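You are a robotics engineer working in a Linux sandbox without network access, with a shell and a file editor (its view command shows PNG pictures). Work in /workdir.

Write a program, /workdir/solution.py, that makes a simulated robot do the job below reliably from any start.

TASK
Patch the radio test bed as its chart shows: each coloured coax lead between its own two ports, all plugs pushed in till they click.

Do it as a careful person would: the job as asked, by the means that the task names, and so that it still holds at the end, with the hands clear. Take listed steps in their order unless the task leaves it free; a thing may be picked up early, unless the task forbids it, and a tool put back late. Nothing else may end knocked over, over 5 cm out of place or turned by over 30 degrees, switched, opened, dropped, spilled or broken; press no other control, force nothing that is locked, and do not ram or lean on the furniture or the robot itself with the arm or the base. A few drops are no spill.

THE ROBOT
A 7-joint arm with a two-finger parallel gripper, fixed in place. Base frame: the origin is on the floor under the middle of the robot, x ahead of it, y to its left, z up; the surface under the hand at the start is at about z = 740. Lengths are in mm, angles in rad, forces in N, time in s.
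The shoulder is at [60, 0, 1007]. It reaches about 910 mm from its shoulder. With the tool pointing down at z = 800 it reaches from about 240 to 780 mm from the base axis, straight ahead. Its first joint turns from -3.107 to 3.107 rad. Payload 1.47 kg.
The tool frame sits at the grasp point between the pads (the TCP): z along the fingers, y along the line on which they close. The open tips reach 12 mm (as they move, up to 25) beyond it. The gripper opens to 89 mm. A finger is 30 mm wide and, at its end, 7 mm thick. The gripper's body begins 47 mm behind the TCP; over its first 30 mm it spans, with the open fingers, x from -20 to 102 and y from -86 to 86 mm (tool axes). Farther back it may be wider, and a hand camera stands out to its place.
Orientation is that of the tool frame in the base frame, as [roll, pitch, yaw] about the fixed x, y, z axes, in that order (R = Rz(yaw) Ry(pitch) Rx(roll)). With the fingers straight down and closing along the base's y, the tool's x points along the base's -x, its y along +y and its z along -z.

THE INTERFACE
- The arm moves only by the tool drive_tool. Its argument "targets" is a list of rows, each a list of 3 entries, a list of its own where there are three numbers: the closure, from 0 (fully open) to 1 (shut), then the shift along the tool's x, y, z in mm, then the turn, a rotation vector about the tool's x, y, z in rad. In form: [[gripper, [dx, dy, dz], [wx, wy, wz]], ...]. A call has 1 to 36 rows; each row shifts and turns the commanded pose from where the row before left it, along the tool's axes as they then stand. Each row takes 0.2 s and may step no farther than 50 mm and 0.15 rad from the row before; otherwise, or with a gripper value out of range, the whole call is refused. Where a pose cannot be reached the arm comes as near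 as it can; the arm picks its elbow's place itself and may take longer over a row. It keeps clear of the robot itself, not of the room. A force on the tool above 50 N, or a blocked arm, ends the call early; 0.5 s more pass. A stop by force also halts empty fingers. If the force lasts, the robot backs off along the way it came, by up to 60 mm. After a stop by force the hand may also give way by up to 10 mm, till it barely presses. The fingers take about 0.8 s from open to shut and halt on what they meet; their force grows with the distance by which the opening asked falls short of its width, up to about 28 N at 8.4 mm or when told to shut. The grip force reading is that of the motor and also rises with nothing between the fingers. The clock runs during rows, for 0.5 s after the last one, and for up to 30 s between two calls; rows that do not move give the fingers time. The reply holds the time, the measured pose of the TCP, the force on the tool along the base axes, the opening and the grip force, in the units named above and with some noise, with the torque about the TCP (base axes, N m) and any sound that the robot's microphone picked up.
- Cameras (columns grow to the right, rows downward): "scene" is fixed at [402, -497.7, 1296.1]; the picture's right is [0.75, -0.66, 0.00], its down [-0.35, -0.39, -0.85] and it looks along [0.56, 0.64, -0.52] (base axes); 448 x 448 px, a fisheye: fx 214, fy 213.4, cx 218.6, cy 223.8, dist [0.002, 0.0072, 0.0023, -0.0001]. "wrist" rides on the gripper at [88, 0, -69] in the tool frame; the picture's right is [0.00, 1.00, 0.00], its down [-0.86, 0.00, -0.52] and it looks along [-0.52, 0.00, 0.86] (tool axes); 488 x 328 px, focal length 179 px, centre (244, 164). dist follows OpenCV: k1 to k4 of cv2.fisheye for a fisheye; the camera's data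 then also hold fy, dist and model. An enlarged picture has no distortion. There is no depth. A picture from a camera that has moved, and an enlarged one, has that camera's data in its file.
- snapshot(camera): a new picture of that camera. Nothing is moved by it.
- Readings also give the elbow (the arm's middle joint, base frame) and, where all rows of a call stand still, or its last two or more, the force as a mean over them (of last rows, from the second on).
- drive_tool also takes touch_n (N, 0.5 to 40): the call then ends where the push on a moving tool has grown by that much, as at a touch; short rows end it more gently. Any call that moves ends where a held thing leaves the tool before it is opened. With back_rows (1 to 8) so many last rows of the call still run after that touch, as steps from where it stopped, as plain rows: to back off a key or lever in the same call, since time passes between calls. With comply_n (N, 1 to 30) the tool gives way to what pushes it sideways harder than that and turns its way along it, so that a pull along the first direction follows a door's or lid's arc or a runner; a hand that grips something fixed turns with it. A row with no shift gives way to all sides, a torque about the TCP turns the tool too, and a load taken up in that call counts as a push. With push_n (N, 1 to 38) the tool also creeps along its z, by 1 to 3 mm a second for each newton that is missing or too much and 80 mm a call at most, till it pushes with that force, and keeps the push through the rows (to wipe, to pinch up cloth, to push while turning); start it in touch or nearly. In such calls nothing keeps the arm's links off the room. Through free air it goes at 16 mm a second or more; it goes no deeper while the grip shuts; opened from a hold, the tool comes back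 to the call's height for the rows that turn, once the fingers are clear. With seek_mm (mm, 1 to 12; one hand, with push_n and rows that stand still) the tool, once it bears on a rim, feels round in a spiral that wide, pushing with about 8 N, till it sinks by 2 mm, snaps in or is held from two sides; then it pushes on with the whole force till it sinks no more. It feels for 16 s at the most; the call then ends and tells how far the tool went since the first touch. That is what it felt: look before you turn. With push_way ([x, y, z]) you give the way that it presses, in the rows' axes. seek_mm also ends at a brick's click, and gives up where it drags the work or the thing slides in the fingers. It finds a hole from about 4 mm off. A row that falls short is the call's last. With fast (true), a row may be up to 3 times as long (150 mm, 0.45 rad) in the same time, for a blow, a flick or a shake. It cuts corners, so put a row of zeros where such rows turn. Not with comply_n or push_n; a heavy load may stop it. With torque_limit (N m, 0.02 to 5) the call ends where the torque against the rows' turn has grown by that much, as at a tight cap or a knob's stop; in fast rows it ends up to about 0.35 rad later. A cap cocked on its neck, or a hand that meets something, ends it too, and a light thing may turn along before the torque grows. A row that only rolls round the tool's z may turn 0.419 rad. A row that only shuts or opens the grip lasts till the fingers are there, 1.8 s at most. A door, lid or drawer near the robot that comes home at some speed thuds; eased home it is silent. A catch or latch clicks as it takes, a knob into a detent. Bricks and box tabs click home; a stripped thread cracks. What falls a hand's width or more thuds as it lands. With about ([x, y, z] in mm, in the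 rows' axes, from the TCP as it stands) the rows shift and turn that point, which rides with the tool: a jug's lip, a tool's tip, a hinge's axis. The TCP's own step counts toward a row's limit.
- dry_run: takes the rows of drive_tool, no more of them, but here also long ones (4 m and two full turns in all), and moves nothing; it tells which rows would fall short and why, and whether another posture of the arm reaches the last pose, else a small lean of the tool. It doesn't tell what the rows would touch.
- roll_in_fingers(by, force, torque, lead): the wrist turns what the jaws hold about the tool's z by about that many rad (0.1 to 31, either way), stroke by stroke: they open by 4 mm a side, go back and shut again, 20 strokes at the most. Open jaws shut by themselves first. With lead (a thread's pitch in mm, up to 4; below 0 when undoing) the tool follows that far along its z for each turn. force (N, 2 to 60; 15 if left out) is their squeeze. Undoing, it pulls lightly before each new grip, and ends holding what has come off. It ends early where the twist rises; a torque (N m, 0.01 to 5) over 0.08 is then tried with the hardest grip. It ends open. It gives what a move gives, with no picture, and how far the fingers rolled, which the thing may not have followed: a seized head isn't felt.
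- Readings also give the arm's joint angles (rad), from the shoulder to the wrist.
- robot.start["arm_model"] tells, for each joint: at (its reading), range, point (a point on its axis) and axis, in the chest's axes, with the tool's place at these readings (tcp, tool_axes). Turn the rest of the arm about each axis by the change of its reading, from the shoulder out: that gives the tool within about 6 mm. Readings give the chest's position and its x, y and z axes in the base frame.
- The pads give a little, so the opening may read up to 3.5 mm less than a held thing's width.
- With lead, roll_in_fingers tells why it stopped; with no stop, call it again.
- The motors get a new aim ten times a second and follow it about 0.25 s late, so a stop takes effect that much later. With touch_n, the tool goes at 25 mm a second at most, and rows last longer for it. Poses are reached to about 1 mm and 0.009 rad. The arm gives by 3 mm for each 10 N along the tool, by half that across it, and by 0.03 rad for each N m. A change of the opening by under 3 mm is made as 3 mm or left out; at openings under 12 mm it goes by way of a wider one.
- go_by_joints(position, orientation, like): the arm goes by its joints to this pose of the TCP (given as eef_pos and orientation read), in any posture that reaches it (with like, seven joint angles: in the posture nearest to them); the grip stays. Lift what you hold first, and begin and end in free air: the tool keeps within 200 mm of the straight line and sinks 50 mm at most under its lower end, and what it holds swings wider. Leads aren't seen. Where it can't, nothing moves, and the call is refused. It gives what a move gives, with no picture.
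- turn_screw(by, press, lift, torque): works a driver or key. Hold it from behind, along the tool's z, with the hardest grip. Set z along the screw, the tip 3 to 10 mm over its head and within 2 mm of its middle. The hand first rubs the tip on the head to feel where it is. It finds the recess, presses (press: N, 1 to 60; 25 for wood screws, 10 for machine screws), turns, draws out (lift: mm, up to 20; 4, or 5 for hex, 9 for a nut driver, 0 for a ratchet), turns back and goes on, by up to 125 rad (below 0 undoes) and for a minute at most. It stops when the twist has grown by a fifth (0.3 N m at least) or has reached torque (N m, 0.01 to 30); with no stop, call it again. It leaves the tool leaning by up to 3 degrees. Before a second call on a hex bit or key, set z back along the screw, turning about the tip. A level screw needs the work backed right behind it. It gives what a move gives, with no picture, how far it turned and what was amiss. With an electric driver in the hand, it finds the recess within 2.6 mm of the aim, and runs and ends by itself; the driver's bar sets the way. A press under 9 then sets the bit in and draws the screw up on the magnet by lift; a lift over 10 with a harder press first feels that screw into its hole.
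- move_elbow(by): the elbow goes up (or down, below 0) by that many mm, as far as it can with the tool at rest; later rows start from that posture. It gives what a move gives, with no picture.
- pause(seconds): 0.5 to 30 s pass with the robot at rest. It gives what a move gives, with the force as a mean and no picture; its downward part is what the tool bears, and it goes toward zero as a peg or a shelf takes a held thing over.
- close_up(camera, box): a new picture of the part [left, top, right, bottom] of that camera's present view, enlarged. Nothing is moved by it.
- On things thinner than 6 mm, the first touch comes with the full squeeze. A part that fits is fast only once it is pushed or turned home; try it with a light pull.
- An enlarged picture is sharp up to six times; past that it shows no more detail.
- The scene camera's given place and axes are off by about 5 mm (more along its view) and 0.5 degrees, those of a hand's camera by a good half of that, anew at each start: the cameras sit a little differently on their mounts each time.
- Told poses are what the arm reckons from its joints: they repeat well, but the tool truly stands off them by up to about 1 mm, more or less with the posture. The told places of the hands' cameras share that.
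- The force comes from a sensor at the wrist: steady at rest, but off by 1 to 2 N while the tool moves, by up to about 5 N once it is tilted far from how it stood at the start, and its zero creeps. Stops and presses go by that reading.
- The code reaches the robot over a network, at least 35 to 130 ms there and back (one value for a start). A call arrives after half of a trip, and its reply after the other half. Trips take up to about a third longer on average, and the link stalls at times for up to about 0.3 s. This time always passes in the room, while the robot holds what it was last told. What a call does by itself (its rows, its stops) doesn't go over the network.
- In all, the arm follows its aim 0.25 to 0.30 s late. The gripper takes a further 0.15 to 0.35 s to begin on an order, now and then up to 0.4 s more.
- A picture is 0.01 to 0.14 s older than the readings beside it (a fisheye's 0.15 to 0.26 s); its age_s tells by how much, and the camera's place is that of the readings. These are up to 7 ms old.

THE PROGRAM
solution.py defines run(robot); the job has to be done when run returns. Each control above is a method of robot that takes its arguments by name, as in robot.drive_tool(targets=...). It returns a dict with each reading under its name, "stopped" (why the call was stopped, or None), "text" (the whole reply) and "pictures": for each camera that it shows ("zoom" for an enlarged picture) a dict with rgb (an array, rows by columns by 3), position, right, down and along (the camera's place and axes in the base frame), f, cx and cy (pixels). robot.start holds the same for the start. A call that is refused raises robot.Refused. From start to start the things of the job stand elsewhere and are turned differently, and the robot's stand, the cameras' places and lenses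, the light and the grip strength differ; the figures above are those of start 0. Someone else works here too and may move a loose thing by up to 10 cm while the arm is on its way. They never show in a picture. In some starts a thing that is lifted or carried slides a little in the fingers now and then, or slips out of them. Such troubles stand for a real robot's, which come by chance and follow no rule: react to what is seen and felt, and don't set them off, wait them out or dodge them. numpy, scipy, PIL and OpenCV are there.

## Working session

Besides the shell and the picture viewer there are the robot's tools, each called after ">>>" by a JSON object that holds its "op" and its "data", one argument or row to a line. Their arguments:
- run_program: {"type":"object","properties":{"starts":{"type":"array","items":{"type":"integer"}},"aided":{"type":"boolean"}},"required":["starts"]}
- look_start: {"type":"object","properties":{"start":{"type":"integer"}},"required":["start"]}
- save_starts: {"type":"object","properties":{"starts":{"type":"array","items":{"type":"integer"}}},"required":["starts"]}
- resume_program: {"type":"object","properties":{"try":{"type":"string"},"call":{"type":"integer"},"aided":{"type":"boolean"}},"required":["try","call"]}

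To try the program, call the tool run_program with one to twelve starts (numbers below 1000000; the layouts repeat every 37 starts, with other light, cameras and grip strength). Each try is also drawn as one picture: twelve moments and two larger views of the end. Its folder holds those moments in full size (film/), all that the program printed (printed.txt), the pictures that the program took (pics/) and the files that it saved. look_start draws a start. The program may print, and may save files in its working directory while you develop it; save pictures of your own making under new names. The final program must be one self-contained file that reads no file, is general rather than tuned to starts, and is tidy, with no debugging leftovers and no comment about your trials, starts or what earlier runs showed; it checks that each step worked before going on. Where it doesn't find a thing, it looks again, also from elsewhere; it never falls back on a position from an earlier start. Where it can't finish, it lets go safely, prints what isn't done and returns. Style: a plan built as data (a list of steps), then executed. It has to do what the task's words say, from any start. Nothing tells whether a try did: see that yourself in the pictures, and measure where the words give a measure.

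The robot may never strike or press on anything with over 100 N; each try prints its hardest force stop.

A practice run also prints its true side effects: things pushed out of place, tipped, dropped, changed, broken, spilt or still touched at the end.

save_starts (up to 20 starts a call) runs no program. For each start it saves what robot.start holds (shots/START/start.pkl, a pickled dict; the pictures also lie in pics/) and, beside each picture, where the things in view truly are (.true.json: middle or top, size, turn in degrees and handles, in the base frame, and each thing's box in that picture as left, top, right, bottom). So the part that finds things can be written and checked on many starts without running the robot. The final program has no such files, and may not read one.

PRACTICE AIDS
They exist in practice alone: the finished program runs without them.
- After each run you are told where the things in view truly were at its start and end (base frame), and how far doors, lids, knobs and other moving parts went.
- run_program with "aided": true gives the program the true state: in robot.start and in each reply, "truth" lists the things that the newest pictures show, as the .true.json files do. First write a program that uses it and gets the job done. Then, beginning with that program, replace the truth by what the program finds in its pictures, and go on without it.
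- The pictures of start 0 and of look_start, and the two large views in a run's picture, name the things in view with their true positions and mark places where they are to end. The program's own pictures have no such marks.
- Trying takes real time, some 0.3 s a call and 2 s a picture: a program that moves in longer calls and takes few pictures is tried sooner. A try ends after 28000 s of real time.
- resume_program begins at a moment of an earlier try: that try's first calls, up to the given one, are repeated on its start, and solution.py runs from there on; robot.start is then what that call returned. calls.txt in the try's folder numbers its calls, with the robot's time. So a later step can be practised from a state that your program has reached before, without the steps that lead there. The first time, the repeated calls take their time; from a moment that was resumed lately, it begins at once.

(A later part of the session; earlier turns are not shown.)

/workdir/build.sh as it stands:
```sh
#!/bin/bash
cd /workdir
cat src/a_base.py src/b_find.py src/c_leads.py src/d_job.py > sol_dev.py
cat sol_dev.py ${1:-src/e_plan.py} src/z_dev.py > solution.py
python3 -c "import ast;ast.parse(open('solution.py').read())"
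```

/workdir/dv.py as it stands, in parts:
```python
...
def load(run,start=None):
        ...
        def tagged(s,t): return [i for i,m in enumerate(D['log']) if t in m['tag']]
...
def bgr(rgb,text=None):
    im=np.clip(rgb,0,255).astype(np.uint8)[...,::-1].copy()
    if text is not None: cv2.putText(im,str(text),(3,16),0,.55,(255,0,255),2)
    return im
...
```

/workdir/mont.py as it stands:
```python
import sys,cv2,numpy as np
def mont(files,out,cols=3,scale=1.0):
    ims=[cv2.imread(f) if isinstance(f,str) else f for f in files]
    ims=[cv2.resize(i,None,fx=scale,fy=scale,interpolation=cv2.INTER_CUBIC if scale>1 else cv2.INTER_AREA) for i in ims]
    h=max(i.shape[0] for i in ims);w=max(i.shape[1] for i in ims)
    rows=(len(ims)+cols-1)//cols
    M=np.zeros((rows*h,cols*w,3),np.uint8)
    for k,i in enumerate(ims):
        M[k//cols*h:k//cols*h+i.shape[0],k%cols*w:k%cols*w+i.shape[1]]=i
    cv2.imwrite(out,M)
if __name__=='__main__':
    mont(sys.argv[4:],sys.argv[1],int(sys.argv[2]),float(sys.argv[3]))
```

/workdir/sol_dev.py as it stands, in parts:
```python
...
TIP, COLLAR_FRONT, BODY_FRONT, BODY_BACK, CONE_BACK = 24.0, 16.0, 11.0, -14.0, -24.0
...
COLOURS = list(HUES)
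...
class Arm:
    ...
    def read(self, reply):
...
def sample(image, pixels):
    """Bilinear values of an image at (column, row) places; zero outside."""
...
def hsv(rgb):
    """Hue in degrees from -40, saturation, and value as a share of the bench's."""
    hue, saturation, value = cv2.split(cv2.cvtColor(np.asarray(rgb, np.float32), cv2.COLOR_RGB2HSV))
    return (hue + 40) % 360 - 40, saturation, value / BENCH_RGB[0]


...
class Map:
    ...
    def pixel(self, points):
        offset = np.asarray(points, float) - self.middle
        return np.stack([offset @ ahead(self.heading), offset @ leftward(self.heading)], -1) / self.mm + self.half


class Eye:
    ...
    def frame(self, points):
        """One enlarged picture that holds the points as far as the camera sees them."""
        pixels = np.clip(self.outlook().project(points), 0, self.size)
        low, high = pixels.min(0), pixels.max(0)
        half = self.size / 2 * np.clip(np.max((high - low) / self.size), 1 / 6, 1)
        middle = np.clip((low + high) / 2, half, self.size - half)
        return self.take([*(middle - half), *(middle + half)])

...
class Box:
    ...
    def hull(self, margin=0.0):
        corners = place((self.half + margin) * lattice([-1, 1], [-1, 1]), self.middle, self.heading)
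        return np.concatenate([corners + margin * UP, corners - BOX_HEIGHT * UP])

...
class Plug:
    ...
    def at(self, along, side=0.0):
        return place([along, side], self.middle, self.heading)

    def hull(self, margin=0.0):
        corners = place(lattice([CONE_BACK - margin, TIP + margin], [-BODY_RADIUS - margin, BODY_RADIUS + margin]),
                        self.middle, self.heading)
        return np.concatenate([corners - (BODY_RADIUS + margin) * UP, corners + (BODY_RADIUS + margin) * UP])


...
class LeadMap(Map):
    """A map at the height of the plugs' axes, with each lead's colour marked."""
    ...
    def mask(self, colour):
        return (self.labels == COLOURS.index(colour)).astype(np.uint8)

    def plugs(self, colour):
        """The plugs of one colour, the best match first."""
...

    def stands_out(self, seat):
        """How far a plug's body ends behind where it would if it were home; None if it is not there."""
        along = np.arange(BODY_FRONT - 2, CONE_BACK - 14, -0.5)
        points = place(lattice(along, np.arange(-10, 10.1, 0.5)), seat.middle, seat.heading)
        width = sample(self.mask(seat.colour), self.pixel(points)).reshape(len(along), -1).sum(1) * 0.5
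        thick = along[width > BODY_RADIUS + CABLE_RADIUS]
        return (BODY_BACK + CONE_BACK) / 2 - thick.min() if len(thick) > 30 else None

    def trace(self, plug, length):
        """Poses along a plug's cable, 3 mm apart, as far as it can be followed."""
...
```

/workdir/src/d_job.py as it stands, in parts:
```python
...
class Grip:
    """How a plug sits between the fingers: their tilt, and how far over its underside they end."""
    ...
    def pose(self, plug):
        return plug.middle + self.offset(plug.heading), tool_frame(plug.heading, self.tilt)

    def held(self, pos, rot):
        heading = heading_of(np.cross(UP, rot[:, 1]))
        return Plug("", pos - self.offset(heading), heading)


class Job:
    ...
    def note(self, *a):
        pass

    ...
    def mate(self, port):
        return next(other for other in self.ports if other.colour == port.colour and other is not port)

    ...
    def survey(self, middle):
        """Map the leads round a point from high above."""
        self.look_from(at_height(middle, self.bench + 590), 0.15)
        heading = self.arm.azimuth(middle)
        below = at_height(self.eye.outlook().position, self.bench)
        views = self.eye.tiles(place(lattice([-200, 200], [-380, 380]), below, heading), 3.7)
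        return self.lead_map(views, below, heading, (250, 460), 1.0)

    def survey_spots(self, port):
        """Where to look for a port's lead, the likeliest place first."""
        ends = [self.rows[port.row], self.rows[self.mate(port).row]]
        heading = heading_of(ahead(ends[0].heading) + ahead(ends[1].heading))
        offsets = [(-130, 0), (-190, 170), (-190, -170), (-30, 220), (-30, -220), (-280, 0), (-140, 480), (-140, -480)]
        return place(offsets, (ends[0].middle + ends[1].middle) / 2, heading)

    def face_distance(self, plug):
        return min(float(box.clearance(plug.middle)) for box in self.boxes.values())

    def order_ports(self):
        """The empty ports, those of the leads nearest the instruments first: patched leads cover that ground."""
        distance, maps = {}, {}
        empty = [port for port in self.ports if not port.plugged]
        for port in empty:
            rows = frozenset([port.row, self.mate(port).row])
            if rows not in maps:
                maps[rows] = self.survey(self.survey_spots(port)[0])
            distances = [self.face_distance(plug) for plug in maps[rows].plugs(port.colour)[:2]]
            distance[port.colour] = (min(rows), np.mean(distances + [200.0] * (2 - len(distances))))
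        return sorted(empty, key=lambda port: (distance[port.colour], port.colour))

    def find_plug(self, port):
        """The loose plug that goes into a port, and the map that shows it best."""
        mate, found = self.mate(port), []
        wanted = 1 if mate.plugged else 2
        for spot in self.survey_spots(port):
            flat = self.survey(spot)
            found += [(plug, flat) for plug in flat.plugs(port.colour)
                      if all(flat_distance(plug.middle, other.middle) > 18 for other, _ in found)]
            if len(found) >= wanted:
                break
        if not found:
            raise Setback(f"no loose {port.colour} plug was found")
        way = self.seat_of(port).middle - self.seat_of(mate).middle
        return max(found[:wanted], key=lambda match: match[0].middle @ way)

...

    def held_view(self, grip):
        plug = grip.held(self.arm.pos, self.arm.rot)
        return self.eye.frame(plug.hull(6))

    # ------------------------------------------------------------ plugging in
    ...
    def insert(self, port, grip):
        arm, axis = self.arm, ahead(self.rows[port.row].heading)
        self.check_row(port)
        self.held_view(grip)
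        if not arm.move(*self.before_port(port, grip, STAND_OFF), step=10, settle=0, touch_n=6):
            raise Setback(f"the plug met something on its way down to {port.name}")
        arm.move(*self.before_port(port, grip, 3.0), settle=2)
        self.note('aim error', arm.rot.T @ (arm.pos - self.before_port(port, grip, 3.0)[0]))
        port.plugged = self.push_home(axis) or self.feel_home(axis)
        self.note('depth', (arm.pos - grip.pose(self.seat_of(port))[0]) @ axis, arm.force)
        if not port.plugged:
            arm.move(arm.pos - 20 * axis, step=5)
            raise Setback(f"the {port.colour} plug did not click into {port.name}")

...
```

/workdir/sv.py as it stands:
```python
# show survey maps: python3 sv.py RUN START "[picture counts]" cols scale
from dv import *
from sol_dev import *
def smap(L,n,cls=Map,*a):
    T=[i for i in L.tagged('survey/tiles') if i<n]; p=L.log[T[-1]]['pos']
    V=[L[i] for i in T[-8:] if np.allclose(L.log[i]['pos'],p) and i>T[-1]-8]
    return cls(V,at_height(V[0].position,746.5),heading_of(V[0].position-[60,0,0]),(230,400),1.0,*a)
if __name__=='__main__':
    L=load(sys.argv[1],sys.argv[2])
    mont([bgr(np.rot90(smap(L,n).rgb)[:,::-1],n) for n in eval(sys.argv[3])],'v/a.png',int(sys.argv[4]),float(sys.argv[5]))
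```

View /workdir/v/a.png

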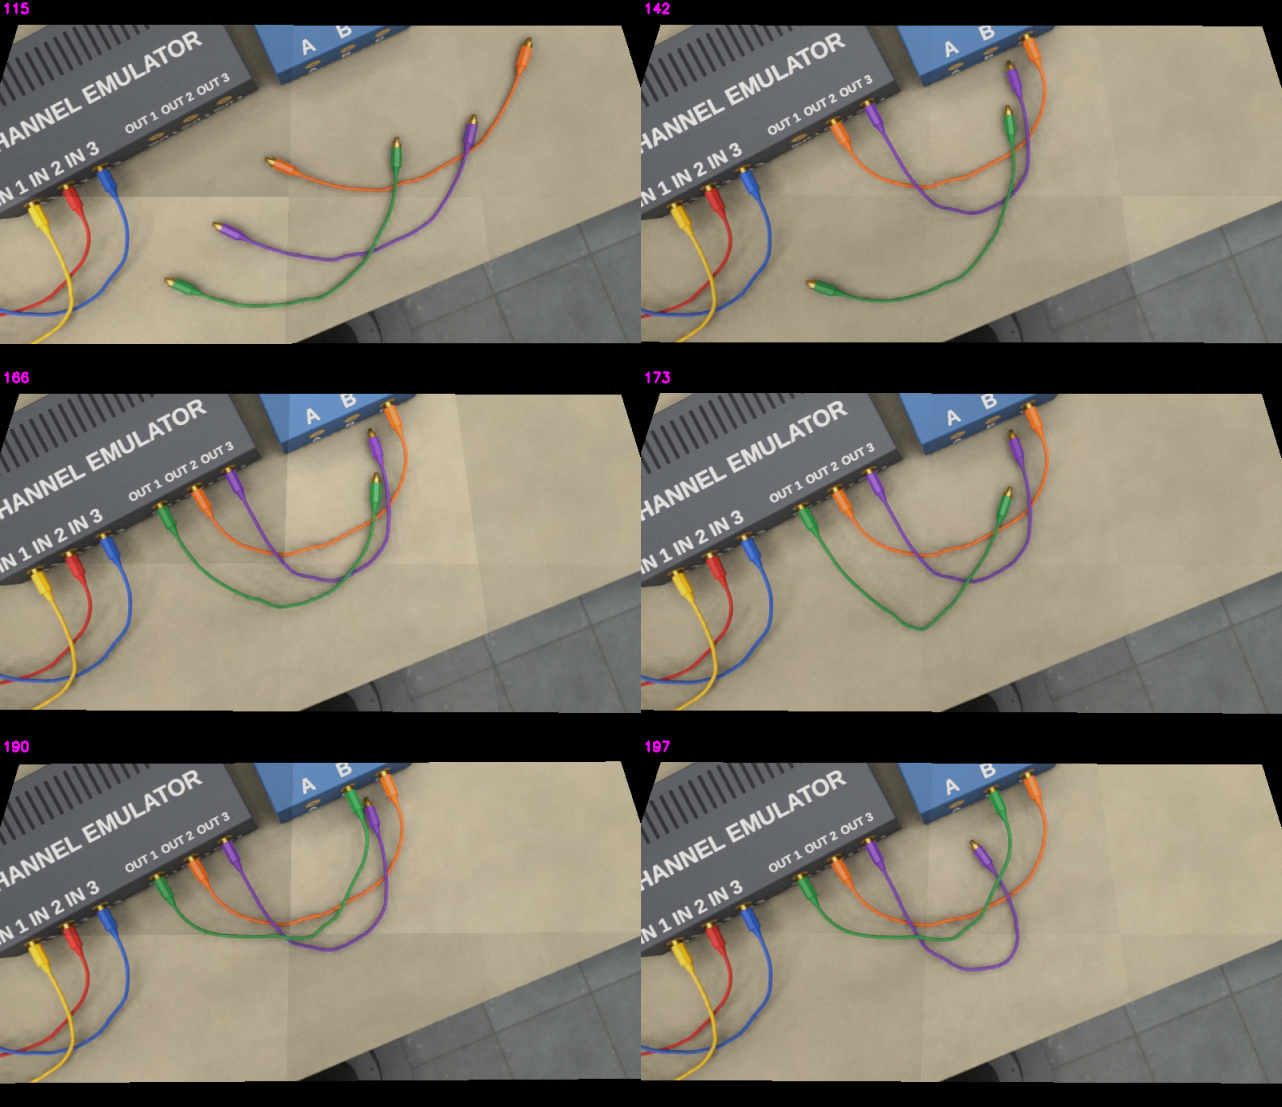

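```bash
cd /workdir && python3 - <<'EOF'
s=open('src/d_job.py').read()
a=s.index('    def order_ports('); b=s.index('    def find_plug(')
s=s[:a]+'''    def order_ports(self):
        """The empty ports in the order of their leads: those on top first, else those nearest the instruments."""
        empty = [port for port in self.ports if not port.plugged]
        spots = {frozenset([port.row, self.mate(port).row]): self.survey_spots(port)[0] for port in empty}
        maps = [self.survey(spot) for spot in spots.values()]
        distance, covers, order = {}, {}, []
        for colour in {port.colour for port in empty}:
            seen = [(plug, flat) for flat in maps for plug in flat.plugs(colour)[:2]]
            distance[colour] = min([self.face_distance(plug) for plug, _ in seen] + [400.0])
            covers[colour] = {other for plug, flat in seen for other in flat.lying_over(plug)}
        self.note('covers', {k: v for k, v in covers.items() if v})
        while distance:
            order.append(min(distance, key=lambda colour: (len(covers[colour] & distance.keys()), distance[colour])))
            del distance[order[-1]]
        self.note('order', order)
        return sorted(empty, key=lambda port: order.index(port.colour))

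'''+s[b:]
s=s.replace('''    def held_view(self, grip):
        plug = grip.held(self.arm.pos, self.arm.rot)
        return self.eye.frame(plug.hull(6))
''','''    def held_marks(self, grip):
        """Where the camera sees the ends of the held plug, along the line on which it should lie."""
        plug = grip.held(self.arm.pos, self.arm.rot)
        marks = LeadMap([self.eye.frame(plug.hull(6))], plug.middle, plug.heading, (40, 8), 0.2).marks()
        self.note('held', marks)
        return marks
''').replace("self.held_view(grip)","self.held_marks(grip)")
open('src/d_job.py','w').write(s)
s=open('src/c_leads.py').read()
s=s.replace('''    def stands_out(''','''    def lying_over(self, plug):
        """The colours of the leads that hide a part of a plug's own."""
        line = [plug.at(along) for along in np.arange(BODY_FRONT - 3, CONE_BACK, -3)]
        line += [pose.at(along) for pose in self.trace(plug, 250) for along in (1.5, 0)]
        return {colour for colour in COLOURS
                if colour != plug.colour and (sample(self.mask(colour), self.pixel(line)) > 0.9).any()}

    def marks(self):
        """For a plug along the map's middle line: where its pin, its collar and its cone end."""
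        hue, saturation, value = hsv(cv2.GaussianBlur(self.rgb, (0, 0), 1.0))
        solid = ((saturation > 0.42) & (value > 0.12)).astype(np.uint8)
        along, side = ((np.arange(count) - half) * self.mm for count, half in zip(solid.shape[::-1], self.half))
        solid = cv2.morphologyEx(solid, cv2.MORPH_CLOSE, np.ones((19, 3)))
        marks = []
        for strip, way in (((0, 2), 1), ((4, 5.2), 1), ((3.7, 4.9), -1)):
            filled = solid[(np.abs(side) >= strip[0]) & (np.abs(side) <= strip[1])].mean(0) > 0.55
            filled = cv2.morphologyEx(filled[None].astype(np.uint8), cv2.MORPH_CLOSE, np.ones((1, 15)))[0]
            marks.append(way * np.min(way * along[(filled == 0) & (way * along > 0)], initial=along[-1]))
        return np.array(marks)

    def stands_out(''')
open('src/c_leads.py','w').write(s)
EOF
./build.sh; cat > t5.py <<'EOF'
from dv import *
from sol_dev import *
from sv import smap
for run,s in ((14,2),(14,6),(11,7)):
    L=load(run,s); T=L.tagged('held_'); out=[]
    for i in T:
        v=L[i]; m=v.m; g=Grip(round(np.arctan2(m['rot'][2,0],-m['rot'][2,2])/.15)*.15,1.2); p=g.held(m['pos'],m['rot'])
        out.append(LeadMap([v],p.middle,p.heading,(40,8),.2).marks())
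    out=np.array(out); print(s,out[::2].T.round(1),(out[1::2]-out[::2]).T.round(1),sep='\n')
for s,n in ((2,115),(6,29),(6,33)):
    M=smap(load(14,s),n,LeadMap); print([(c[0],M.lying_over(p)) for c in COLOURS for p in M.plugs(c)])
EOF
python3 t5.py
```

```text
2
[[ 25.    0.2  24.4  25.   25.2  25.6  24.4  24.   25.    0.2  24.8  24.8]
 [ 19.    0.2  17.2  18.6  19.   19.2  18.2  17.6  18.6  18.   18.2   7.4]
 [-19.4  -0.2 -24.2 -25.  -26.4 -25.6 -27.  -26.8 -19.4 -19.8 -21.  -20.4]]
[[ -0.4  24.   -1.   -0.6  -0.4  -0.2  -0.4  -0.4  -0.8  23.6  -0.8  -0.4]
 [ -1.2   7.   -1.   -0.8  -0.8  -0.4  -0.8  -0.6  -1.  -11.4  -0.2   0.2]
 [  0.  -26.8   3.8   1.8   3.8   1.2   6.    3.8   0.   -0.2   0.2   0.6]]
6
[[ 24.6   0.2  25.6  24.4  25.6  25.2   0.2  24.4  24.   25.2  25.2  25. ]
 [ 17.8   0.2  19.2  18.   19.2  18.6  20.   17.8  17.   18.8  18.8  18.6]
 [-17.6  -0.2 -25.  -25.6 -25.6 -25.4 -18.6 -19.6 -17.8 -18.  -25.6 -26.2]]
[[ -0.4  23.6  -1.   -0.2  -0.6  -0.6  25.8  -0.2  -0.6  -0.8  -0.8  -0.6]
 [-17.6  17.   -1.4  -0.6  -1.   -0.6 -19.8  -0.2  -0.6  -1.   -1.2  -0.8]
 [ 17.4  -4.    4.4  20.2   4.4   1.   18.2   9.8  -0.2  -0.4   3.4   3.2]]
7
[[ 27.4  27.4  27.2  27.4  28.4  27.8  26.2  27.8  28. ]
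 [ 21.2  20.6  21.    0.2  22.   21.4  19.2  21.4  21.4]
 [-22.  -16.  -15.2  -0.2 -21.8 -22.6 -13.2  -3.6 -22.4]]
[[ -0.2  -0.2  -0.6 -18.4  -0.6  -0.2   0.   -0.8  -0.4]
 [ -0.8  -0.2  -1.2  20.4  -0.8  -0.4   0.   -0.8  -0.4]
 [  6.8   2.4  10.6 -14.4   5.8   7.   11.  -10.6   5. ]]
[('r', {'blue', 'orange', 'purple', 'yellow'}), ('o', {'green', 'purple'}), ('o', {'green', 'purple'}), ('y', {'orange'}), ('y', set()), ('g', set()), ('g', set()), ('b', {'yellow'}), ('p', {'green'}), ('p', {'green'})]
[('r', set()), ('o', set()), ('y', set()), ('g', set()), ('b', set()), ('p', set())]
[('r', set()), ('o', set()), ('o', set()), ('y', set()), ('g', {'purple'}), ('g', {'purple'}), ('b', set()), ('p', set()), ('p', set())]
```

```bash
cd /workdir && cat > t6.py <<'EOF'
from dv import *
from sol_dev import *
def held(L,i,mm=.2,half=(36,10)):
    v=L[i]; m=v.m; g=Grip(round(np.arctan2(m['rot'][2,0],-m['rot'][2,2])/.15)*.15,1.2); p=g.held(m['pos'],m['rot'])
    return LeadMap([v],p.middle,p.heading,half,mm)
if __name__=='__main__':
  ims=[]
  for run,s in eval(sys.argv[1]):
    L=load(run,s); T=L.tagged('held_')
    for i in T[:24]: ims.append(bgr(np.rot90(held(L,i,.3,(36,8)).rgb)[:,::-1]*1.3))
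    ims+=[ims[-1]*0]*(-len(ims)%24)
  mont(ims,'v/a.png',24,1)
EOF
python3 t6.py "((14,2),(14,6),(11,7))"
```

```text
(no output)
```

View /workdir/v/a.png

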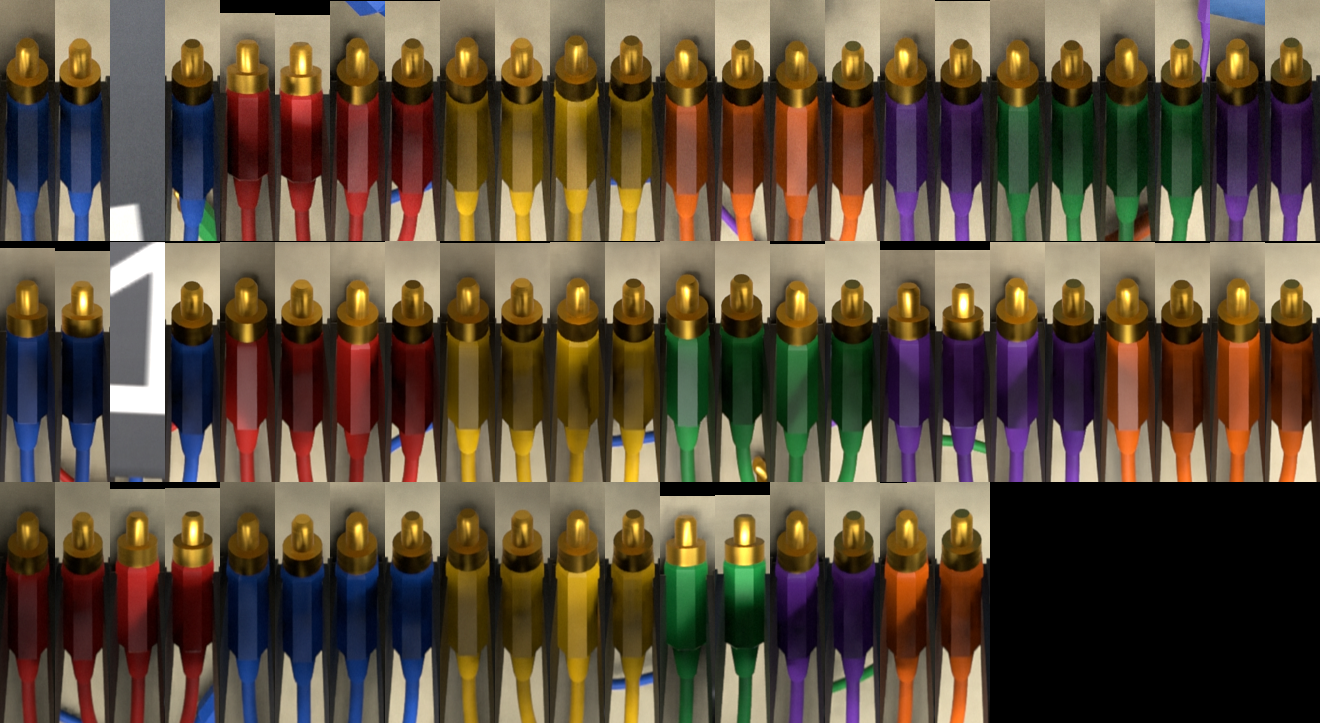

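>>> {"op": "run_program", "data": {
  "starts": [1,21,3,4,5,8]
}}

```text
start 1: the program ran to its end; ended at 608 s after 484 calls; force stops 0; side effects: none; picture: runs/015_start1/film.png
truly, at the start (base frame, mm): red coax lead middle [225.0, 544.0, 743.0]; red coax plug middle [152.0, 705.0, 746.0], turned -4.0 degrees; red coax plug middle [387.0, 470.0, 746.0], turned -86.0 degrees; yellow coax lead middle [176.0, 409.0, 743.0]; yellow coax plug middle [89.0, 556.0, 746.0], turned 1.0 degrees; yellow coax plug middle [345.0, 345.0, 746.0], turned -80.0 degrees; blue coax lead middle [148.0, 515.0, 743.0]; blue coax plug middle [88.0, 683.0, 746.0], turned -9.0 degrees; blue coax plug middle [300.0, 428.0, 746.0], turned -91.0 degrees; green coax lead middle [671.0, 203.0, 743.0]; green coax plug middle [543.0, 326.0, 746.0], turned 18.0 degrees; green coax plug middle [848.0, 195.0, 746.0], turned -64.0 degrees; orange coax lead middle [452.0, 139.0, 743.0]; orange coax plug middle [384.0, 303.0, 746.0], turned -7.0 degrees; orange coax plug middle [610.0, 59.0, 746.0], turned -88.0 degrees; purple coax lead middle [361.0, 182.0, 744.0]
truly, at the end (base frame, mm): red coax lead middle [267.0, 533.0, 759.0]; red coax plug middle [236.0, 678.0, 779.0], turned -25.0 degrees; red coax plug middle [408.0, 526.0, 779.0], turned -49.0 degrees; yellow coax lead middle [254.0, 545.0, 762.0]; yellow coax plug middle [277.0, 660.0, 780.0], turned -25.0 degrees; yellow coax plug middle [379.0, 561.0, 780.0], turned -49.0 degrees; blue coax lead middle [318.0, 493.0, 763.0]; blue coax plug middle [318.0, 641.0, 780.0], turned -25.0 degrees; blue coax plug middle [437.0, 492.0, 780.0], turned -49.0 degrees; green coax lead middle [523.0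, 291.0, 765.0]; green coax plug middle [486.0, 435.0, 780.0], turned -49.0 degrees; green coax plug middle [671.0, 254.0, 780.0], turned -46.0 degrees; orange coax lead middle [553.0, 257.0, 772.0]; orange coax plug middle [515.0, 400.0, 780.0], turned -49.0 degrees; orange coax plug middle [702.0, 221.0, 780.0], turned -45.0 degrees; purple coax lead middle [519.0, 256.0, 760.0]
[]

start 21: the program ran to its end; ended at 979 s after 811 calls; force stops 0; side effects: none; picture: runs/015_start21/film.png
truly, at the start (base frame, mm): red coax lead middle [279.0, 564.0, 743.0]; red coax plug middle [258.0, 740.0, 746.0], turned -22.0 degrees; red coax plug middle [411.0, 445.0, 746.0], turned -104.0 degrees; yellow coax lead middle [229.0, 309.0, 743.0]; yellow coax plug middle [147.0, 470.0, 746.0], turned 0.0 degrees; yellow coax plug middle [390.0, 219.0, 747.0], turned -98.0 degrees; blue coax lead middle [261.0, 438.0, 743.0]; blue coax plug middle [187.0, 599.0, 746.0], turned -4.0 degrees; blue coax plug middle [422.0, 364.0, 746.0], turned -86.0 degrees; green coax lead middle [468.0, 149.0, 745.0]; green coax plug middle [348.0, 281.0, 747.0], turned 12.0 degrees; green coax plug middle [646.0, 115.0, 746.0], turned -77.0 degrees; orange coax lead middle [544.0, 84.0, 743.0]; orange coax plug middle [470.0, 245.0, 746.0], turned -4.0 degrees; orange coax plug middle [705.0, 11.0, 746.0], turned -86.0 degrees; purple coax lead middle [725.0, 155.0, 743.0]
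truly, at the end (base frame, mm): red coax lead middle [352.0, 473.0, 766.0]; red coax plug middle [289.0, 604.0, 780.0], turned -44.0 degrees; red coax plug middle [503.0, 460.0, 780.0], turned -42.0 degrees; yellow coax lead middle [335.0, 457.0, 763.0]; yellow coax plug middle [321.0, 573.0, 780.0], turned -45.0 degrees; yellow coax plug middle [469.0, 489.0, 780.0], turned -41.0 degrees; blue coax lead middle [390.0, 418.0, 760.0]; blue coax plug middle [353.0, 541.0, 780.0], turned -44.0 degrees; blue coax plug middle [538.0, 430.0, 780.0], turned -41.0 degrees; green coax lead middle [593.0, 62.0, 753.0]; green coax plug middle [739.0, 176.0, 780.0], turned -54.0 degrees; orange coax lead middle [633.0, 191.0, 768.0]; orange coax plug middle [628.0, 351.0, 780.0], turned -40.0 degrees; orange coax plug middle [765.0, 139.0, 779.0], turned -54.0 degrees; purple coax lead middle [608.0, 206.0, 760.0]; purple coax plug middle [662.0, 322.0, 780.0], turned -42.0 degrees
['OUT 1']

start 3: the program ran to its end; ended at 658 s after 512 calls; force stops 0; side effects: none; picture: runs/015_start3/film.png
truly, at the start (base frame, mm): red coax lead middle [251.0, 538.0, 743.0]; red coax plug middle [167.0, 694.0, 746.0], turned 0.0 degrees; red coax plug middle [417.0, 475.0, 746.0], turned -82.0 degrees; yellow coax lead middle [239.0, 389.0, 743.0]; yellow coax plug middle [122.0, 522.0, 746.0], turned 13.0 degrees; yellow coax plug middle [415.0, 366.0, 746.0], turned -69.0 degrees; blue coax lead middle [184.0, 467.0, 743.0]; blue coax plug middle [116.0, 633.0, 746.0], turned -7.0 degrees; blue coax plug middle [340.0, 388.0, 746.0], turned -89.0 degrees; green coax lead middle [526.0, 239.0, 745.0]; green coax plug middle [471.0, 405.0, 746.0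], turned -11.0 degrees; green coax plug middle [680.0, 154.0, 746.0], turned -92.0 degrees; orange coax lead middle [453.0, 116.0, 743.0]; orange coax plug middle [396.0, 284.0, 746.0], turned -9.0 degrees; orange coax plug middle [607.0, 27.0, 746.0], turned -91.0 degrees; purple coax lead middle [593.0, 159.0, 743.0]
truly, at the end (base frame, mm): red coax lead middle [286.0, 517.0, 764.0]; red coax plug middle [241.0, 653.0, 779.0], turned -44.0 degrees; red coax plug middle [442.0, 499.0, 779.0], turned -48.0 degrees; yellow coax lead middle [277.0, 504.0, 763.0]; yellow coax plug middle [273.0, 621.0, 780.0], turned -46.0 degrees; yellow coax plug middle [410.0, 530.0, 780.0], turned -46.0 degrees; blue coax lead middle [331.0, 458.0, 760.0]; blue coax plug middle [303.0, 588.0, 779.0], turned -46.0 degrees; blue coax plug middle [474.0, 466.0, 779.0], turned -46.0 degrees; green coax lead middle [557.0, 274.0, 765.0]; green coax plug middle [526.0, 411.0, 779.0], turned -44.0 degrees; green coax plug middle [714.0, 249.0, 779.0], turned -63.0 degrees; orange coax lead middle [581.0, 240.0, 767.0]; orange coax plug middle [557.0, 379.0, 780.0], turned -45.0 degrees; orange coax plug middle [737.0, 209.0, 780.0], turned -62.0 degrees; purple coax lead middle [568.0, 249.0, 761.0]
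[]

start 4: the program ran to its end; ended at 666 s after 527 calls; force stops 0; side effects: none; picture: runs/015_start4/film.png
truly, at the start (base frame, mm): red coax lead middle [245.0, 395.0, 743.0]; red coax plug middle [153.0, 547.0, 746.0], turned 3.0 degrees; red coax plug middle [414.0, 341.0, 746.0], turned -79.0 degrees; yellow coax lead middle [161.0, 287.0, 739.0]; yellow coax plug middle [99.0, 453.0, 746.0], turned -8.0 degrees; yellow coax plug middle [316.0, 201.0, 746.0], turned -90.0 degrees; blue coax lead middle [161.0, 446.0, 744.0]; blue coax plug middle [113.0, 617.0, 746.0], turned -13.0 degrees; blue coax plug middle [308.0, 349.0, 747.0], turned -95.0 degrees; green coax lead middle [593.0, 133.0, 743.0]; green coax plug middle [506.0, 287.0, 746.0], turned 1.0 degrees; green coax plug middle [761.0, 74.0, 746.0], turned -81.0 degrees; orange coax lead middle [413.0, 93.0, 743.0]; orange coax plug middle [369.0, 265.0, 746.0], turned -14.0 degrees; orange coax plug middle [559.0, -7.0, 746.0], turned -96.0 degrees; purple coax lead middle [508.0, 119.0, 743.0]
truly, at the end (base frame, mm): red coax lead middle [260.0, 478.0, 761.0]; red coax plug middle [238.0, 635.0, 780.0], turned -30.0 degrees; red coax plug middle [390.0, 447.0, 780.0], turned -43.0 degrees; yellow coax lead middle [249.0, 474.0, 762.0]; yellow coax plug middle [276.0, 612.0, 780.0], turned -31.0 degrees; yellow coax plug middle [356.0, 476.0, 780.0], turned -42.0 degrees; blue coax lead middle [319.0, 429.0, 768.0]; blue coax plug middle [315.0, 589.0, 780.0], turned -30.0 degrees; blue coax plug middle [423.0, 415.0, 780.0], turned -42.0 degrees; green coax lead middle [521.0, 230.0, 762.0]; green coax plug middle [480.0, 365.0, 779.0], turned -40.0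 degrees; green coax plug middle [678.0, 211.0, 780.0], turned -54.0 degrees; orange coax lead middle [549.0, 196.0, 768.0]; orange coax plug middle [512.0, 335.0, 780.0], turned -41.0 degrees; orange coax plug middle [704.0, 175.0, 780.0], turned -54.0 degrees; purple coax lead middle [531.0, 203.0, 761.0]
[]

start 5: the program ran to its end; ended at 796 s after 629 calls; force stops 0; side effects: none; picture: runs/015_start5/film.png
truly, at the start (base frame, mm): red coax lead middle [177.0, 293.0, 743.0]; red coax plug middle [298.0, 170.0, 746.0], turned -101.0 degrees; yellow coax lead middle [164.0, 304.0, 745.0]; yellow coax plug middle [336.0, 246.0, 746.0], turned -86.0 degrees; blue coax lead middle [212.0, 454.0, 743.0]; blue coax plug middle [352.0, 358.0, 746.0], turned -94.0 degrees; green coax lead middle [455.0, 114.0, 743.0]; green coax plug middle [390.0, 278.0, 746.0], turned -7.0 degrees; green coax plug middle [613.0, 32.0, 746.0], turned -89.0 degrees; orange coax lead middle [454.0, -17.0, 743.0]; orange coax plug middle [376.0, 142.0, 746.0], turned -2.0 degrees; orange coax plug middle [618.0, -86.0, 746.0], turned -84.0 degrees; purple coax lead middle [632.0, 64.0, 743.0]; purple coax plug middle [508.0, 190.0, 746.0], turned 16.0 degrees; purple coax plug middle [809.0, 49.0, 746.0], turned -66.0 degrees; receiver middle [729.0, 192.0, 774.0], turned -49.0 degrees
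truly, at the end (base frame, mm): red coax lead middle [246.0, 426.0, 771.0]; red coax plug middle [218.0, 576.0, 780.0], turned -52.0 degrees; red coax plug middle [389.0, 374.0, 780.0], turned -47.0 degrees; yellow coax lead middle [231.0, 413.0, 760.0]; yellow coax plug middle [246.0, 541.0, 780.0], turned -52.0 degrees; yellow coax plug middle [359.0, 407.0, 780.0], turned -47.0 degrees; blue coax lead middle [289.0, 360.0, 762.0]; blue coax plug middle [274.0, 505.0, 780.0], turned -52.0 degrees; blue coax plug middle [420.0, 340.0, 779.0], turned -48.0 degrees; green coax lead middle [520.0, 178.0, 759.0]; green coax plug middle [471.0, 286.0, 780.0], turned -47.0 degrees; green coax plug middle [685.0, 191.0, 779.0], turned -62.0 degrees; orange coax lead middle [543.0, 141.0, 767.0]; orange coax plug middle [502.0, 253.0, 780.0], turned -47.0 degrees; orange coax plug middle [707.0, 152.0, 780.0], turned -62.0 degrees; purple coax lead middle [542.0, 151.0, 761.0]
[]

start 8: the program ran to its end; ended at 597 s after 549 calls; force stops 0; side effects: none; picture: runs/015_start8/film.png
truly, at the start (base frame, mm): red coax lead middle [404.0, 127.0, 745.0]; red coax plug middle [484.0, 284.0, 746.0], turned -54.0 degrees; red coax plug middle [454.0, -39.0, 746.0], turned -131.0 degrees; yellow coax lead middle [400.0, 223.0, 743.0]; yellow coax plug middle [472.0, 386.0, 746.0], turned -51.0 degrees; yellow coax plug middle [453.0, 54.0, 746.0], turned -136.0 degrees; blue coax lead middle [313.0, 149.0, 743.0]; blue coax plug middle [374.0, 315.0, 746.0], turned -49.0 degrees; blue coax plug middle [376.0, -17.0, 746.0], turned -131.0 degrees; green coax lead middle [448.0, -367.0, 743.0]; green coax plug middle [499.0, -197.0, 746.0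], turned -45.0 degrees; green coax plug middle [520.0, -529.0, 746.0], turned -127.0 degrees; orange coax lead middle [266.0, -234.0, 743.0]; orange coax plug middle [377.0, -94.0, 746.0], turned -65.0 degrees; orange coax plug middle [272.0, -411.0, 746.0], turned -148.0 degrees; purple coax lead middle [246.0, -288.0, 744.0]
truly, at the end (base frame, mm): red coax lead middle [448.0, 117.0, 774.0]; red coax plug middle [519.0, 248.0, 780.0], turned -93.0 degrees; red coax plug middle [531.0, -15.0, 781.0], turned -92.0 degrees; yellow coax lead middle [428.0, 116.0, 763.0]; yellow coax plug middle [515.0, 204.0, 780.0], turned -95.0 degrees; yellow coax plug middle [530.0, 28.0, 780.0], turned -88.0 degrees; blue coax lead middle [434.0, 49.0, 765.0]; blue coax plug middle [510.0, 159.0, 780.0], turned -94.0 degrees; blue coax plug middle [532.0, -61.0, 779.0], turned -89.0 degrees; green coax lead middle [489.0, -296.0, 756.0]; green coax plug middle [536.0, -137.0, 780.0], turned -85.0 degrees; green coax plug middle [493.0, -489.0, 747.0], turned -179.0 degrees; orange coax lead middle [428.0, -302.0, 772.0]; orange coax plug middle [537.0, -182.0, 780.0], turned -87.0 degrees; orange coax plug middle [481.0, -431.0, 780.0], turned -89.0 degrees; purple coax lead middle [412.0, -272.0, 760.0]
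['receiver B']
```

```bash
cd /workdir && python3 sm.py 15
```

```text
== 015_start1 [185 t608] real time 610.905
   [5 t26] bench 741.900 [0.61, 0.06, 2.51]
   [34 t74] covers {'orange': {'purple', 'red'}}
   [34 t74] order ['green', 'red', 'blue', 'yellow', 'purple', 'orange']
   [61 t97] OUT 1 green [544.56, 326.88, 748.4] 1.886 Grip(tilt=0.15, lift=1.5)  
   [81 t182] transmitter A red [153.74, 707.23, 748.4] 1.504 Grip(tilt=0.15, lift=1.5)  
   [111 t296] IN 3 blue [337.77, 361.51, 748.4] -0.047 Grip(tilt=0.0, lift=1.5)  crowded
   [111 t296] draw 106.768 30.000 0.000 0.500 Grip(tilt=0.0, lift=1.5)
   F [13, 16, 13, 12, 16, 21, 11, 15, 11, 11, 17, 11] side 2.9 
   depth [0.7, 0.9, -1.7, -1.0, 0.6, -1.1, -0.8, -0.7, -0.5, -1.1, -0.3, -1.3] 
   inspect -1.0 -2.5 -2.5 -2.0 -2.0 -2.0 -3.0 -2.5 -2.5 -2.0 -3.0 -0.5
== 015_start21 [347 t979] real time 1065.482
   [5 t24] bench 739.800 [3.79, -2.08, -8.28]
   [34 t61] covers {'green': {'yellow'}, 'orange': {'green'}, 'yellow': {'orange'}}
   [34 t61] order ['purple', 'red', 'blue', 'green', 'orange', 'yellow']
   [61 t82] OUT 3 purple [618.74, 298.09, 746.3] 1.714 Grip(tilt=0.3, lift=1.5)  
   [83 t127] receiver A purple [836.34, 116.36, 746.3] 0.186 None  
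   [83 t127] draw 74.773 65.000 1.000 0.000 Grip(tilt=0.15, lift=1.5)
   [90 t154] receiver A purple [798.19, 74.71, 746.3] 0.154 Grip(tilt=0.15, lift=1.5)  
   [116 t201] transmitter A red [258.89, 741.29, 746.3] 1.200 None  
   [116 t201] draw 118.870 30.000 -0.500 0.500 Grip(tilt=0.45, lift=1.5)
   [116 t211] SETBACK the fingers did not close on the red lead
   [155 t275] transmitter A red [263.94, 675.71, 746.3] 1.810 None  
   [155 t275] draw 181.372 90.000 0.000 0.500 Grip(tilt=0.45, lift=1.5)
   [162 t305] transmitter A red [289.68, 586.95, 746.3] 1.290 Grip(tilt=0.15, lift=1.5)  
   [195 t472] seek  None [-6.37, -4.58, 1.76]
   [195 t477] SETBACK the green plug did not click into OUT 1
   [220 t557] lettering 0.013 [-8.2, 6.8]
   [220 t557] SETBACK the emulator is not where it was measured
   [234 t588] OUT 2 orange [437.67, 234.92, 746.3] 1.730 Grip(tilt=0.0, lift=1.5) crossed crowded
   [234 t588] draw 83.623 65.000 0.000 0.500 Grip(tilt=0.0, lift=1.5)
   [241 t618] OUT 2 orange [439.99, 166.93, 746.3] 2.074 Grip(tilt=0.0, lift=1.5) crossed crowded
   [241 t618] draw 110.537 30.000 1.000 -0.500 Grip(tilt=0.0, lift=1.5)
   [248 t647] OUT 2 orange [477.58, 176.39, 746.3] 1.850 Grip(tilt=0.0, lift=1.5) crossed crowded
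   [248 t647] SETBACK the orange plug cannot be taken where it lies
   [255 t656] receiver C orange [756.1, 3.51, 746.3] 0.496 Grip(tilt=0.15, lift=1.5)  
   [265 t694] OUT 2 orange [478.36, 177.05, 746.3] 1.794 Grip(tilt=0.0, lift=1.5) crossed 
   [265 t694] draw 125.651 45.000 1.000 0.000 Grip(tilt=0.0, lift=1.5)
   [272 t725] OUT 2 orange [479.29, 171.55, 746.3] 1.856 Grip(tilt=0.0, lift=1.5) crossed crowded
   [272 t725] draw 118.013 45.000 1.500 0.000 Grip(tilt=0.0, lift=1.5)
   [279 t754] OUT 2 orange [482.12, 189.44, 746.3] 1.770 Grip(tilt=0.0, lift=1.5) crossed crowded
   [279 t754] SETBACK the orange plug cannot be taken where it lies
   [286 t765] OUT 1 green [437.6, 196.64, 746.3] 1.926 Grip(tilt=0.0, lift=1.5) crossed crowded
   [286 t765] draw 56.910 65.000 -0.500 0.000 Grip(tilt=0.0, lift=1.5)
   [293 t795] OUT 1 green [435.9, 130.24, 746.3] 2.050 Grip(tilt=0.0, lift=1.5) crossed crowded
   [293 t795] draw 56.847 90.000 0.000 0.000 Grip(tilt=0.0, lift=1.5)
   [300 t827] OUT 1 green [492.31, 63.09, 746.3] 2.062 Grip(tilt=0.0, lift=1.5) crossed crowded
   [300 t835] touch 14.800 [0.36, 0.9, 13.3]
   [300 t835] SETBACK the fingers came down on something
   [343 t964] SETBACK the green plug is no longer where it was seen
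   F [18, 12, 20, 13, 13, 16, 34, 11, 13, 18, 16] side 2.7 
   depth [-0.3, -1.0, -0.3, 0.8, 0.5, 0.7, 20.3, 0.5, -0.6, 0.7, -0.4, -0.3] 
   inspect -1.5 -2.0 -2.0 0.50 -2.5 -2.0 None -2.0 -2.0 -1.5 -3.0 -1.0
== 015_start3 [180 t658] real time 723.567
   [4 t22] bench 740.500 [3.48, -1.84, -3.5]
   [33 t61] covers {'purple': {'green'}, 'yellow': {'orange'}}
   [33 t61] order ['red', 'green', 'purple', 'blue', 'orange', 'yellow']
   [40 t71] transmitter A red [167.5, 696.31, 747.0] 1.570 Grip(tilt=0.3, lift=1.5)  
   [93 t314] seek  None [-6.84, -2.95, 0.92]
   [93 t318] SETBACK the purple plug did not click into receiver A
   [112 t394] lettering 0.052 [-8.2, -8.2]
   [112 t394] SETBACK the receiver is not where it was measured
   [115 t409] receiver [731.72, 257.32, 780.5] 0.490 0.999
   [153 t534] receiver C orange [602.0, 49.04, 747.0] -0.609 Grip(tilt=0.15, lift=1.5)  
   F [10, 18, 14, 12, 14, 31, 23, 16, 15, 17, 13, 16] side 3.4 
   depth [-0.9, 0.3, 0.1, -0.8, 0.2, 29.7, -0.6, 0.7, 0.1, -0.8, 0.8, -0.0, 0.7] 
   inspect -0.5 -0.5 -1.5 -0.5 -4.0 -2.0 -1.5 -1.5 -2.0 -1.5 -1.5 -1.5
== 015_start4 [185 t666] real time 671.577
   [4 t21] bench 740.000 [3.73, -0.9, 0.26]
   [33 t59] covers {'red': {'purple', 'blue'}}
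   [33 t59] order ['green', 'purple', 'blue', 'red', 'orange', 'yellow']
   [60 t142] OUT 3 purple [434.88, 283.47, 746.5] 1.504 Grip(tilt=0.0, lift=1.5)  crowded
   [60 t142] draw 38.997 30.000 -1.000 0.000 Grip(tilt=0.0, lift=1.5)
   [97 t294] IN 3 blue [310.0, 350.09, 746.5] 0.102 Grip(tilt=0.0, lift=1.5) crossed crowded
   [97 t294] draw 98.888 30.000 0.000 0.500 Grip(tilt=0.0, lift=1.5)
   [104 t322] IN 3 blue [290.07, 360.52, 746.5] -0.022 Grip(tilt=0.0, lift=1.5)  crowded
   [104 t322] draw 92.480 30.000 0.000 0.500 Grip(tilt=0.0, lift=1.5)
   [131 t428] IN 2 red [396.72, 359.64, 746.5] -0.153 Grip(tilt=0.0, lift=1.5) crossed crowded
   [131 t428] draw 135.985 65.000 0.500 0.500 Grip(tilt=0.0, lift=1.5)
   F [17, 10, 24, 13, 13, 17, 17, 23, 15, 14, 11, 16] side 2.5 
   depth [-0.1, 0.1, 0.6, -0.4, 1.4, -0.5, 0.3, -0.0, -0.6, -0.2, -0.5, -0.7] 
   inspect -2.5 -1.5 -2.5 -1.0 -3.0 -0.5 -2.5 -1.5 -2.5 -2.0 -2.5 -0.5
== 015_start5 [242 t796] real time 802.903
   [5 t25] bench 740.100 [3.0, -1.17, -3.75]
   [34 t64] covers {'red': {'yellow', 'orange'}}
   [34 t64] order ['blue', 'purple', 'green', 'yellow', 'orange', 'red']
   [41 t74] transmitter C blue [153.28, 627.36, 746.6] 1.366 Grip(tilt=0.15, lift=1.5)  
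   [83 t168] OUT 3 purple [507.71, 192.88, 746.6] 1.850 Grip(tilt=0.15, lift=1.5)  
   [105 t215] receiver A purple [732.2, 61.62, 746.6] 0.270 None  
   [105 t215] draw 38.997 65.000 0.000 0.000 Grip(tilt=0.0, lift=1.5)
   [115 t305] seek  None [-9.24, -6.7, 2.59]
   [115 t313] SETBACK the purple plug did not click into receiver A
   [140 t388] lettering 0.138 [8.2, 8.2]
   [140 t388] SETBACK the receiver is not where it was measured
   [151 t411] receiver B green [616.63, 28.62, 746.6] -0.173 Grip(tilt=0.0, lift=1.5) crossed crowded
   [151 t411] draw 47.970 30.000 0.000 0.500 Grip(tilt=0.0, lift=1.5)
   [218 t685] transmitter A red [174.12, 473.61, 746.6] 1.132 Grip(tilt=0.0, lift=1.5) crossed crowded
   [218 t685] draw 56.889 30.000 0.000 0.500 Grip(tilt=0.0, lift=1.5)
   F [13, 17, 19, 29, 13, 13, 15, 15, 17, 10, 12, 20] side 4.7 
   depth [0.6, 0.6, -0.2, 100.0, -0.3, -0.4, -0.1, 0.3, -0.4, 0.5, -0.0, -0.6, 0.5] 
   inspect 0.00 -0.5 -0.5 -1.0 -3.5 -2.0 -2.5 -1.5 -2.5 -2.5 -2.5 -1.5
== 015_start8 [242 t597] real time 612.518
   [4 t23] bench 739.600 [2.32, -0.82, -0.21]
   [33 t63] covers {'yellow': {'red', 'orange'}}
   [33 t63] order ['red', 'green', 'purple', 'blue', 'orange', 'yellow']
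   [73 t171] carried [0.29, -3.56, -1.19] 12.800
   [94 t200] receiver B green [492.7, -491.89, 746.1] -1.579 None  
   [94 t200] SETBACK the green plug cannot be taken where it lies
   [123 t258] receiver B green [492.82, -492.08, 746.1] -1.579 None  
   [123 t258] SETBACK the green plug cannot be taken where it lies
   [162 t350] receiver B green [493.04, -492.08, 746.1] -1.563 None  
   [162 t350] SETBACK the green plug cannot be taken where it lies
   [211 t482] receiver B green [493.15, -491.45, 746.1] -1.563 None  
   [211 t482] SETBACK the green plug cannot be taken where it lies
   [228 t532] IN 1 yellow [458.78, 49.84, 746.1] 0.034 Grip(tilt=0.0, lift=1.5) crossed crowded
   [228 t532] draw 83.100 30.000 -2.000 0.000 Grip(tilt=0.0, lift=1.5)
   [236 t567] lifted [1.8, -0.7, -2.6]
   F [13, 15, 11, 16, 15, 13, 15, 13, 10, 15, 20] side 2.4 
   depth [-0.7, -0.1, -0.8, -1.8, 0.9, -0.7, -0.6, -2.2, 0.1, -0.1, -0.1] 
   inspect -1.5 -1.0 0.00 -0.5 -1.0 -0.5 -1.5 -1.0 -1.5 -2.5 None -0.5
```

```bash
cd /workdir && for s in 3 5 21; do echo == $s; grep "1.000$\|0.999$" runs/015_start$s/notes.txt | grep "emul\|receiv" | cut -c1-70; grep -B22 -A1 "seek" runs/015_start$s/notes.txt | sed 's/^\[[0-9]* //' | grep -v "touch\|lifted" | cut -c1-70| tail -19; done; python3 - <<'EOF'
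from dv import *
ims=[]
for s,n in ((3,93),(5,115),(21,195)):
    L=load(15,s)
    for i in (n-4,n-3,n-2,n-1): ims.append(bgr(L[i].rgb,(s,i)))
mont(ims,'v/a.png',4,.65)
EOF
```

```text
== 3
[11 t38] emulator [455.5, 510.97, 780.5] 0.770 1.000
[14 t41] emulator [570.68, 391.98, 780.5] 0.770 1.000
[18 t48] receiver [717.91, 231.82, 780.5] 0.651 1.000
[115 t409] receiver [731.72, 257.32, 780.5] 0.490 0.999
t275] aim error [-0.51, 0.12, -0.1]
t276] push 3.576 0.253 -0.134 0.160 
t278] push 4.375 4.623 0.202 1.400 
t279] push 4.496 11.476 1.121 3.290 
t280] push 4.636 19.474 2.057 6.830 
t281] push 4.777 25.716 2.574 8.020 
t282] push 4.996 31.117 2.778 7.590 
t284] push 8.484 27.840 2.558 3.940 
t285] push 12.919 24.284 3.382 0.790 
t286] push 20.347 16.014 2.590 -1.010 
t287] push 22.449 16.461 2.151 -0.120 
t288] push 25.634 15.699 2.112 0.150 
t290] push 28.819 16.703 2.361 1.090 
t291] push 31.724 17.487 2.355 0.960 
t292] push 35.209 16.366 3.035 0.100 
t293] push 37.913 17.675 3.264 0.650 
t294] push 41.443 16.667 2.673 0.170 
t314] seek  None [-6.84, -2.95, 0.92]
t316] depth 29.720 [-1.97, -1.54, -0.16]
== 5
[12 t38] emulator [402.45, 386.87, 780.1] 0.751 1.000
[15 t42] emulator [515.35, 265.58, 780.1] 0.749 1.000
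[19 t49] receiver [670.84, 140.78, 780.1] 0.720 1.000
[143 t402] receiver [702.44, 200.51, 780.1] 0.487 1.000
t261] aim error [0.19, 0.31, -0.6]
t263] push 2.793 0.584 -0.499 0.460 
t264] push 4.289 3.869 -0.332 1.830 
t265] push 5.211 8.828 1.065 3.730 
t266] push 5.710 13.832 1.623 5.300 
t268] push 6.058 16.984 2.032 5.740 
t269] push 6.556 22.814 3.181 6.580 
t270] push 6.763 27.134 2.607 6.950 
t271] push 8.447 28.689 3.185 5.960 
t272] push 12.381 24.832 3.048 1.350 
t274] push 20.833 15.644 2.666 -4.120 
t275] push 23.751 15.133 4.280 -3.500 
t276] push 26.461 16.599 4.368 -1.190 
t277] push 28.907 17.997 4.716 -0.630 
t278] push 32.897 14.781 3.559 -2.900 
t280] push 35.541 16.260 4.270 -1.380 
t281] push 38.167 17.419 4.342 -0.510 
t305] seek  None [-9.24, -6.7, 2.59]
t312] depth 100.040 [0.62, -2.83, -3.48]
== 21
[12 t39] emulator [503.34, 467.5, 779.8] 0.815 1.000
[15 t42] emulator [622.9, 353.49, 779.8] 0.815 1.000
[19 t49] receiver [753.36, 185.12, 779.8] 0.625 1.000
[223 t575] emulator [515.16, 472.64, 779.8] 0.858 1.000
[226 t578] emulator [639.63, 364.01, 779.8] 0.859 1.000
[347 t976] inspect receiver C -1.000
t433] aim error [-0.49, -0.16, -0.8]
t434] push 2.831 0.158 -0.066 0.090 
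t436] push 5.719 1.720 -0.289 -0.310 
t437] push 7.266 5.466 -0.166 -1.470 
t438] push 8.195 7.850 -0.160 -1.550 
t439] push 8.195 15.769 0.687 2.210 
t440] push 8.546 22.945 1.561 3.500 
t441] push 9.467 27.520 0.903 4.730 
t443] push 10.384 30.432 1.235 3.550 
t444] push 11.523 33.482 1.699 2.570 
t445] push 17.319 25.908 -0.092 -1.190 
t446] push 19.281 33.669 0.615 2.430 
t447] push 22.225 31.295 -1.187 -0.460 
t448] push 25.383 30.921 -1.934 -0.420 
t450] push 28.472 31.086 -1.787 -0.860 
t451] push 31.913 30.900 -2.203 -0.200 
t452] push 33.952 31.286 -2.581 -1.540 
t472] seek  None [-6.37, -4.58, 1.76]
t475] depth 20.330 [-0.15, 0.47, 0.34]
```

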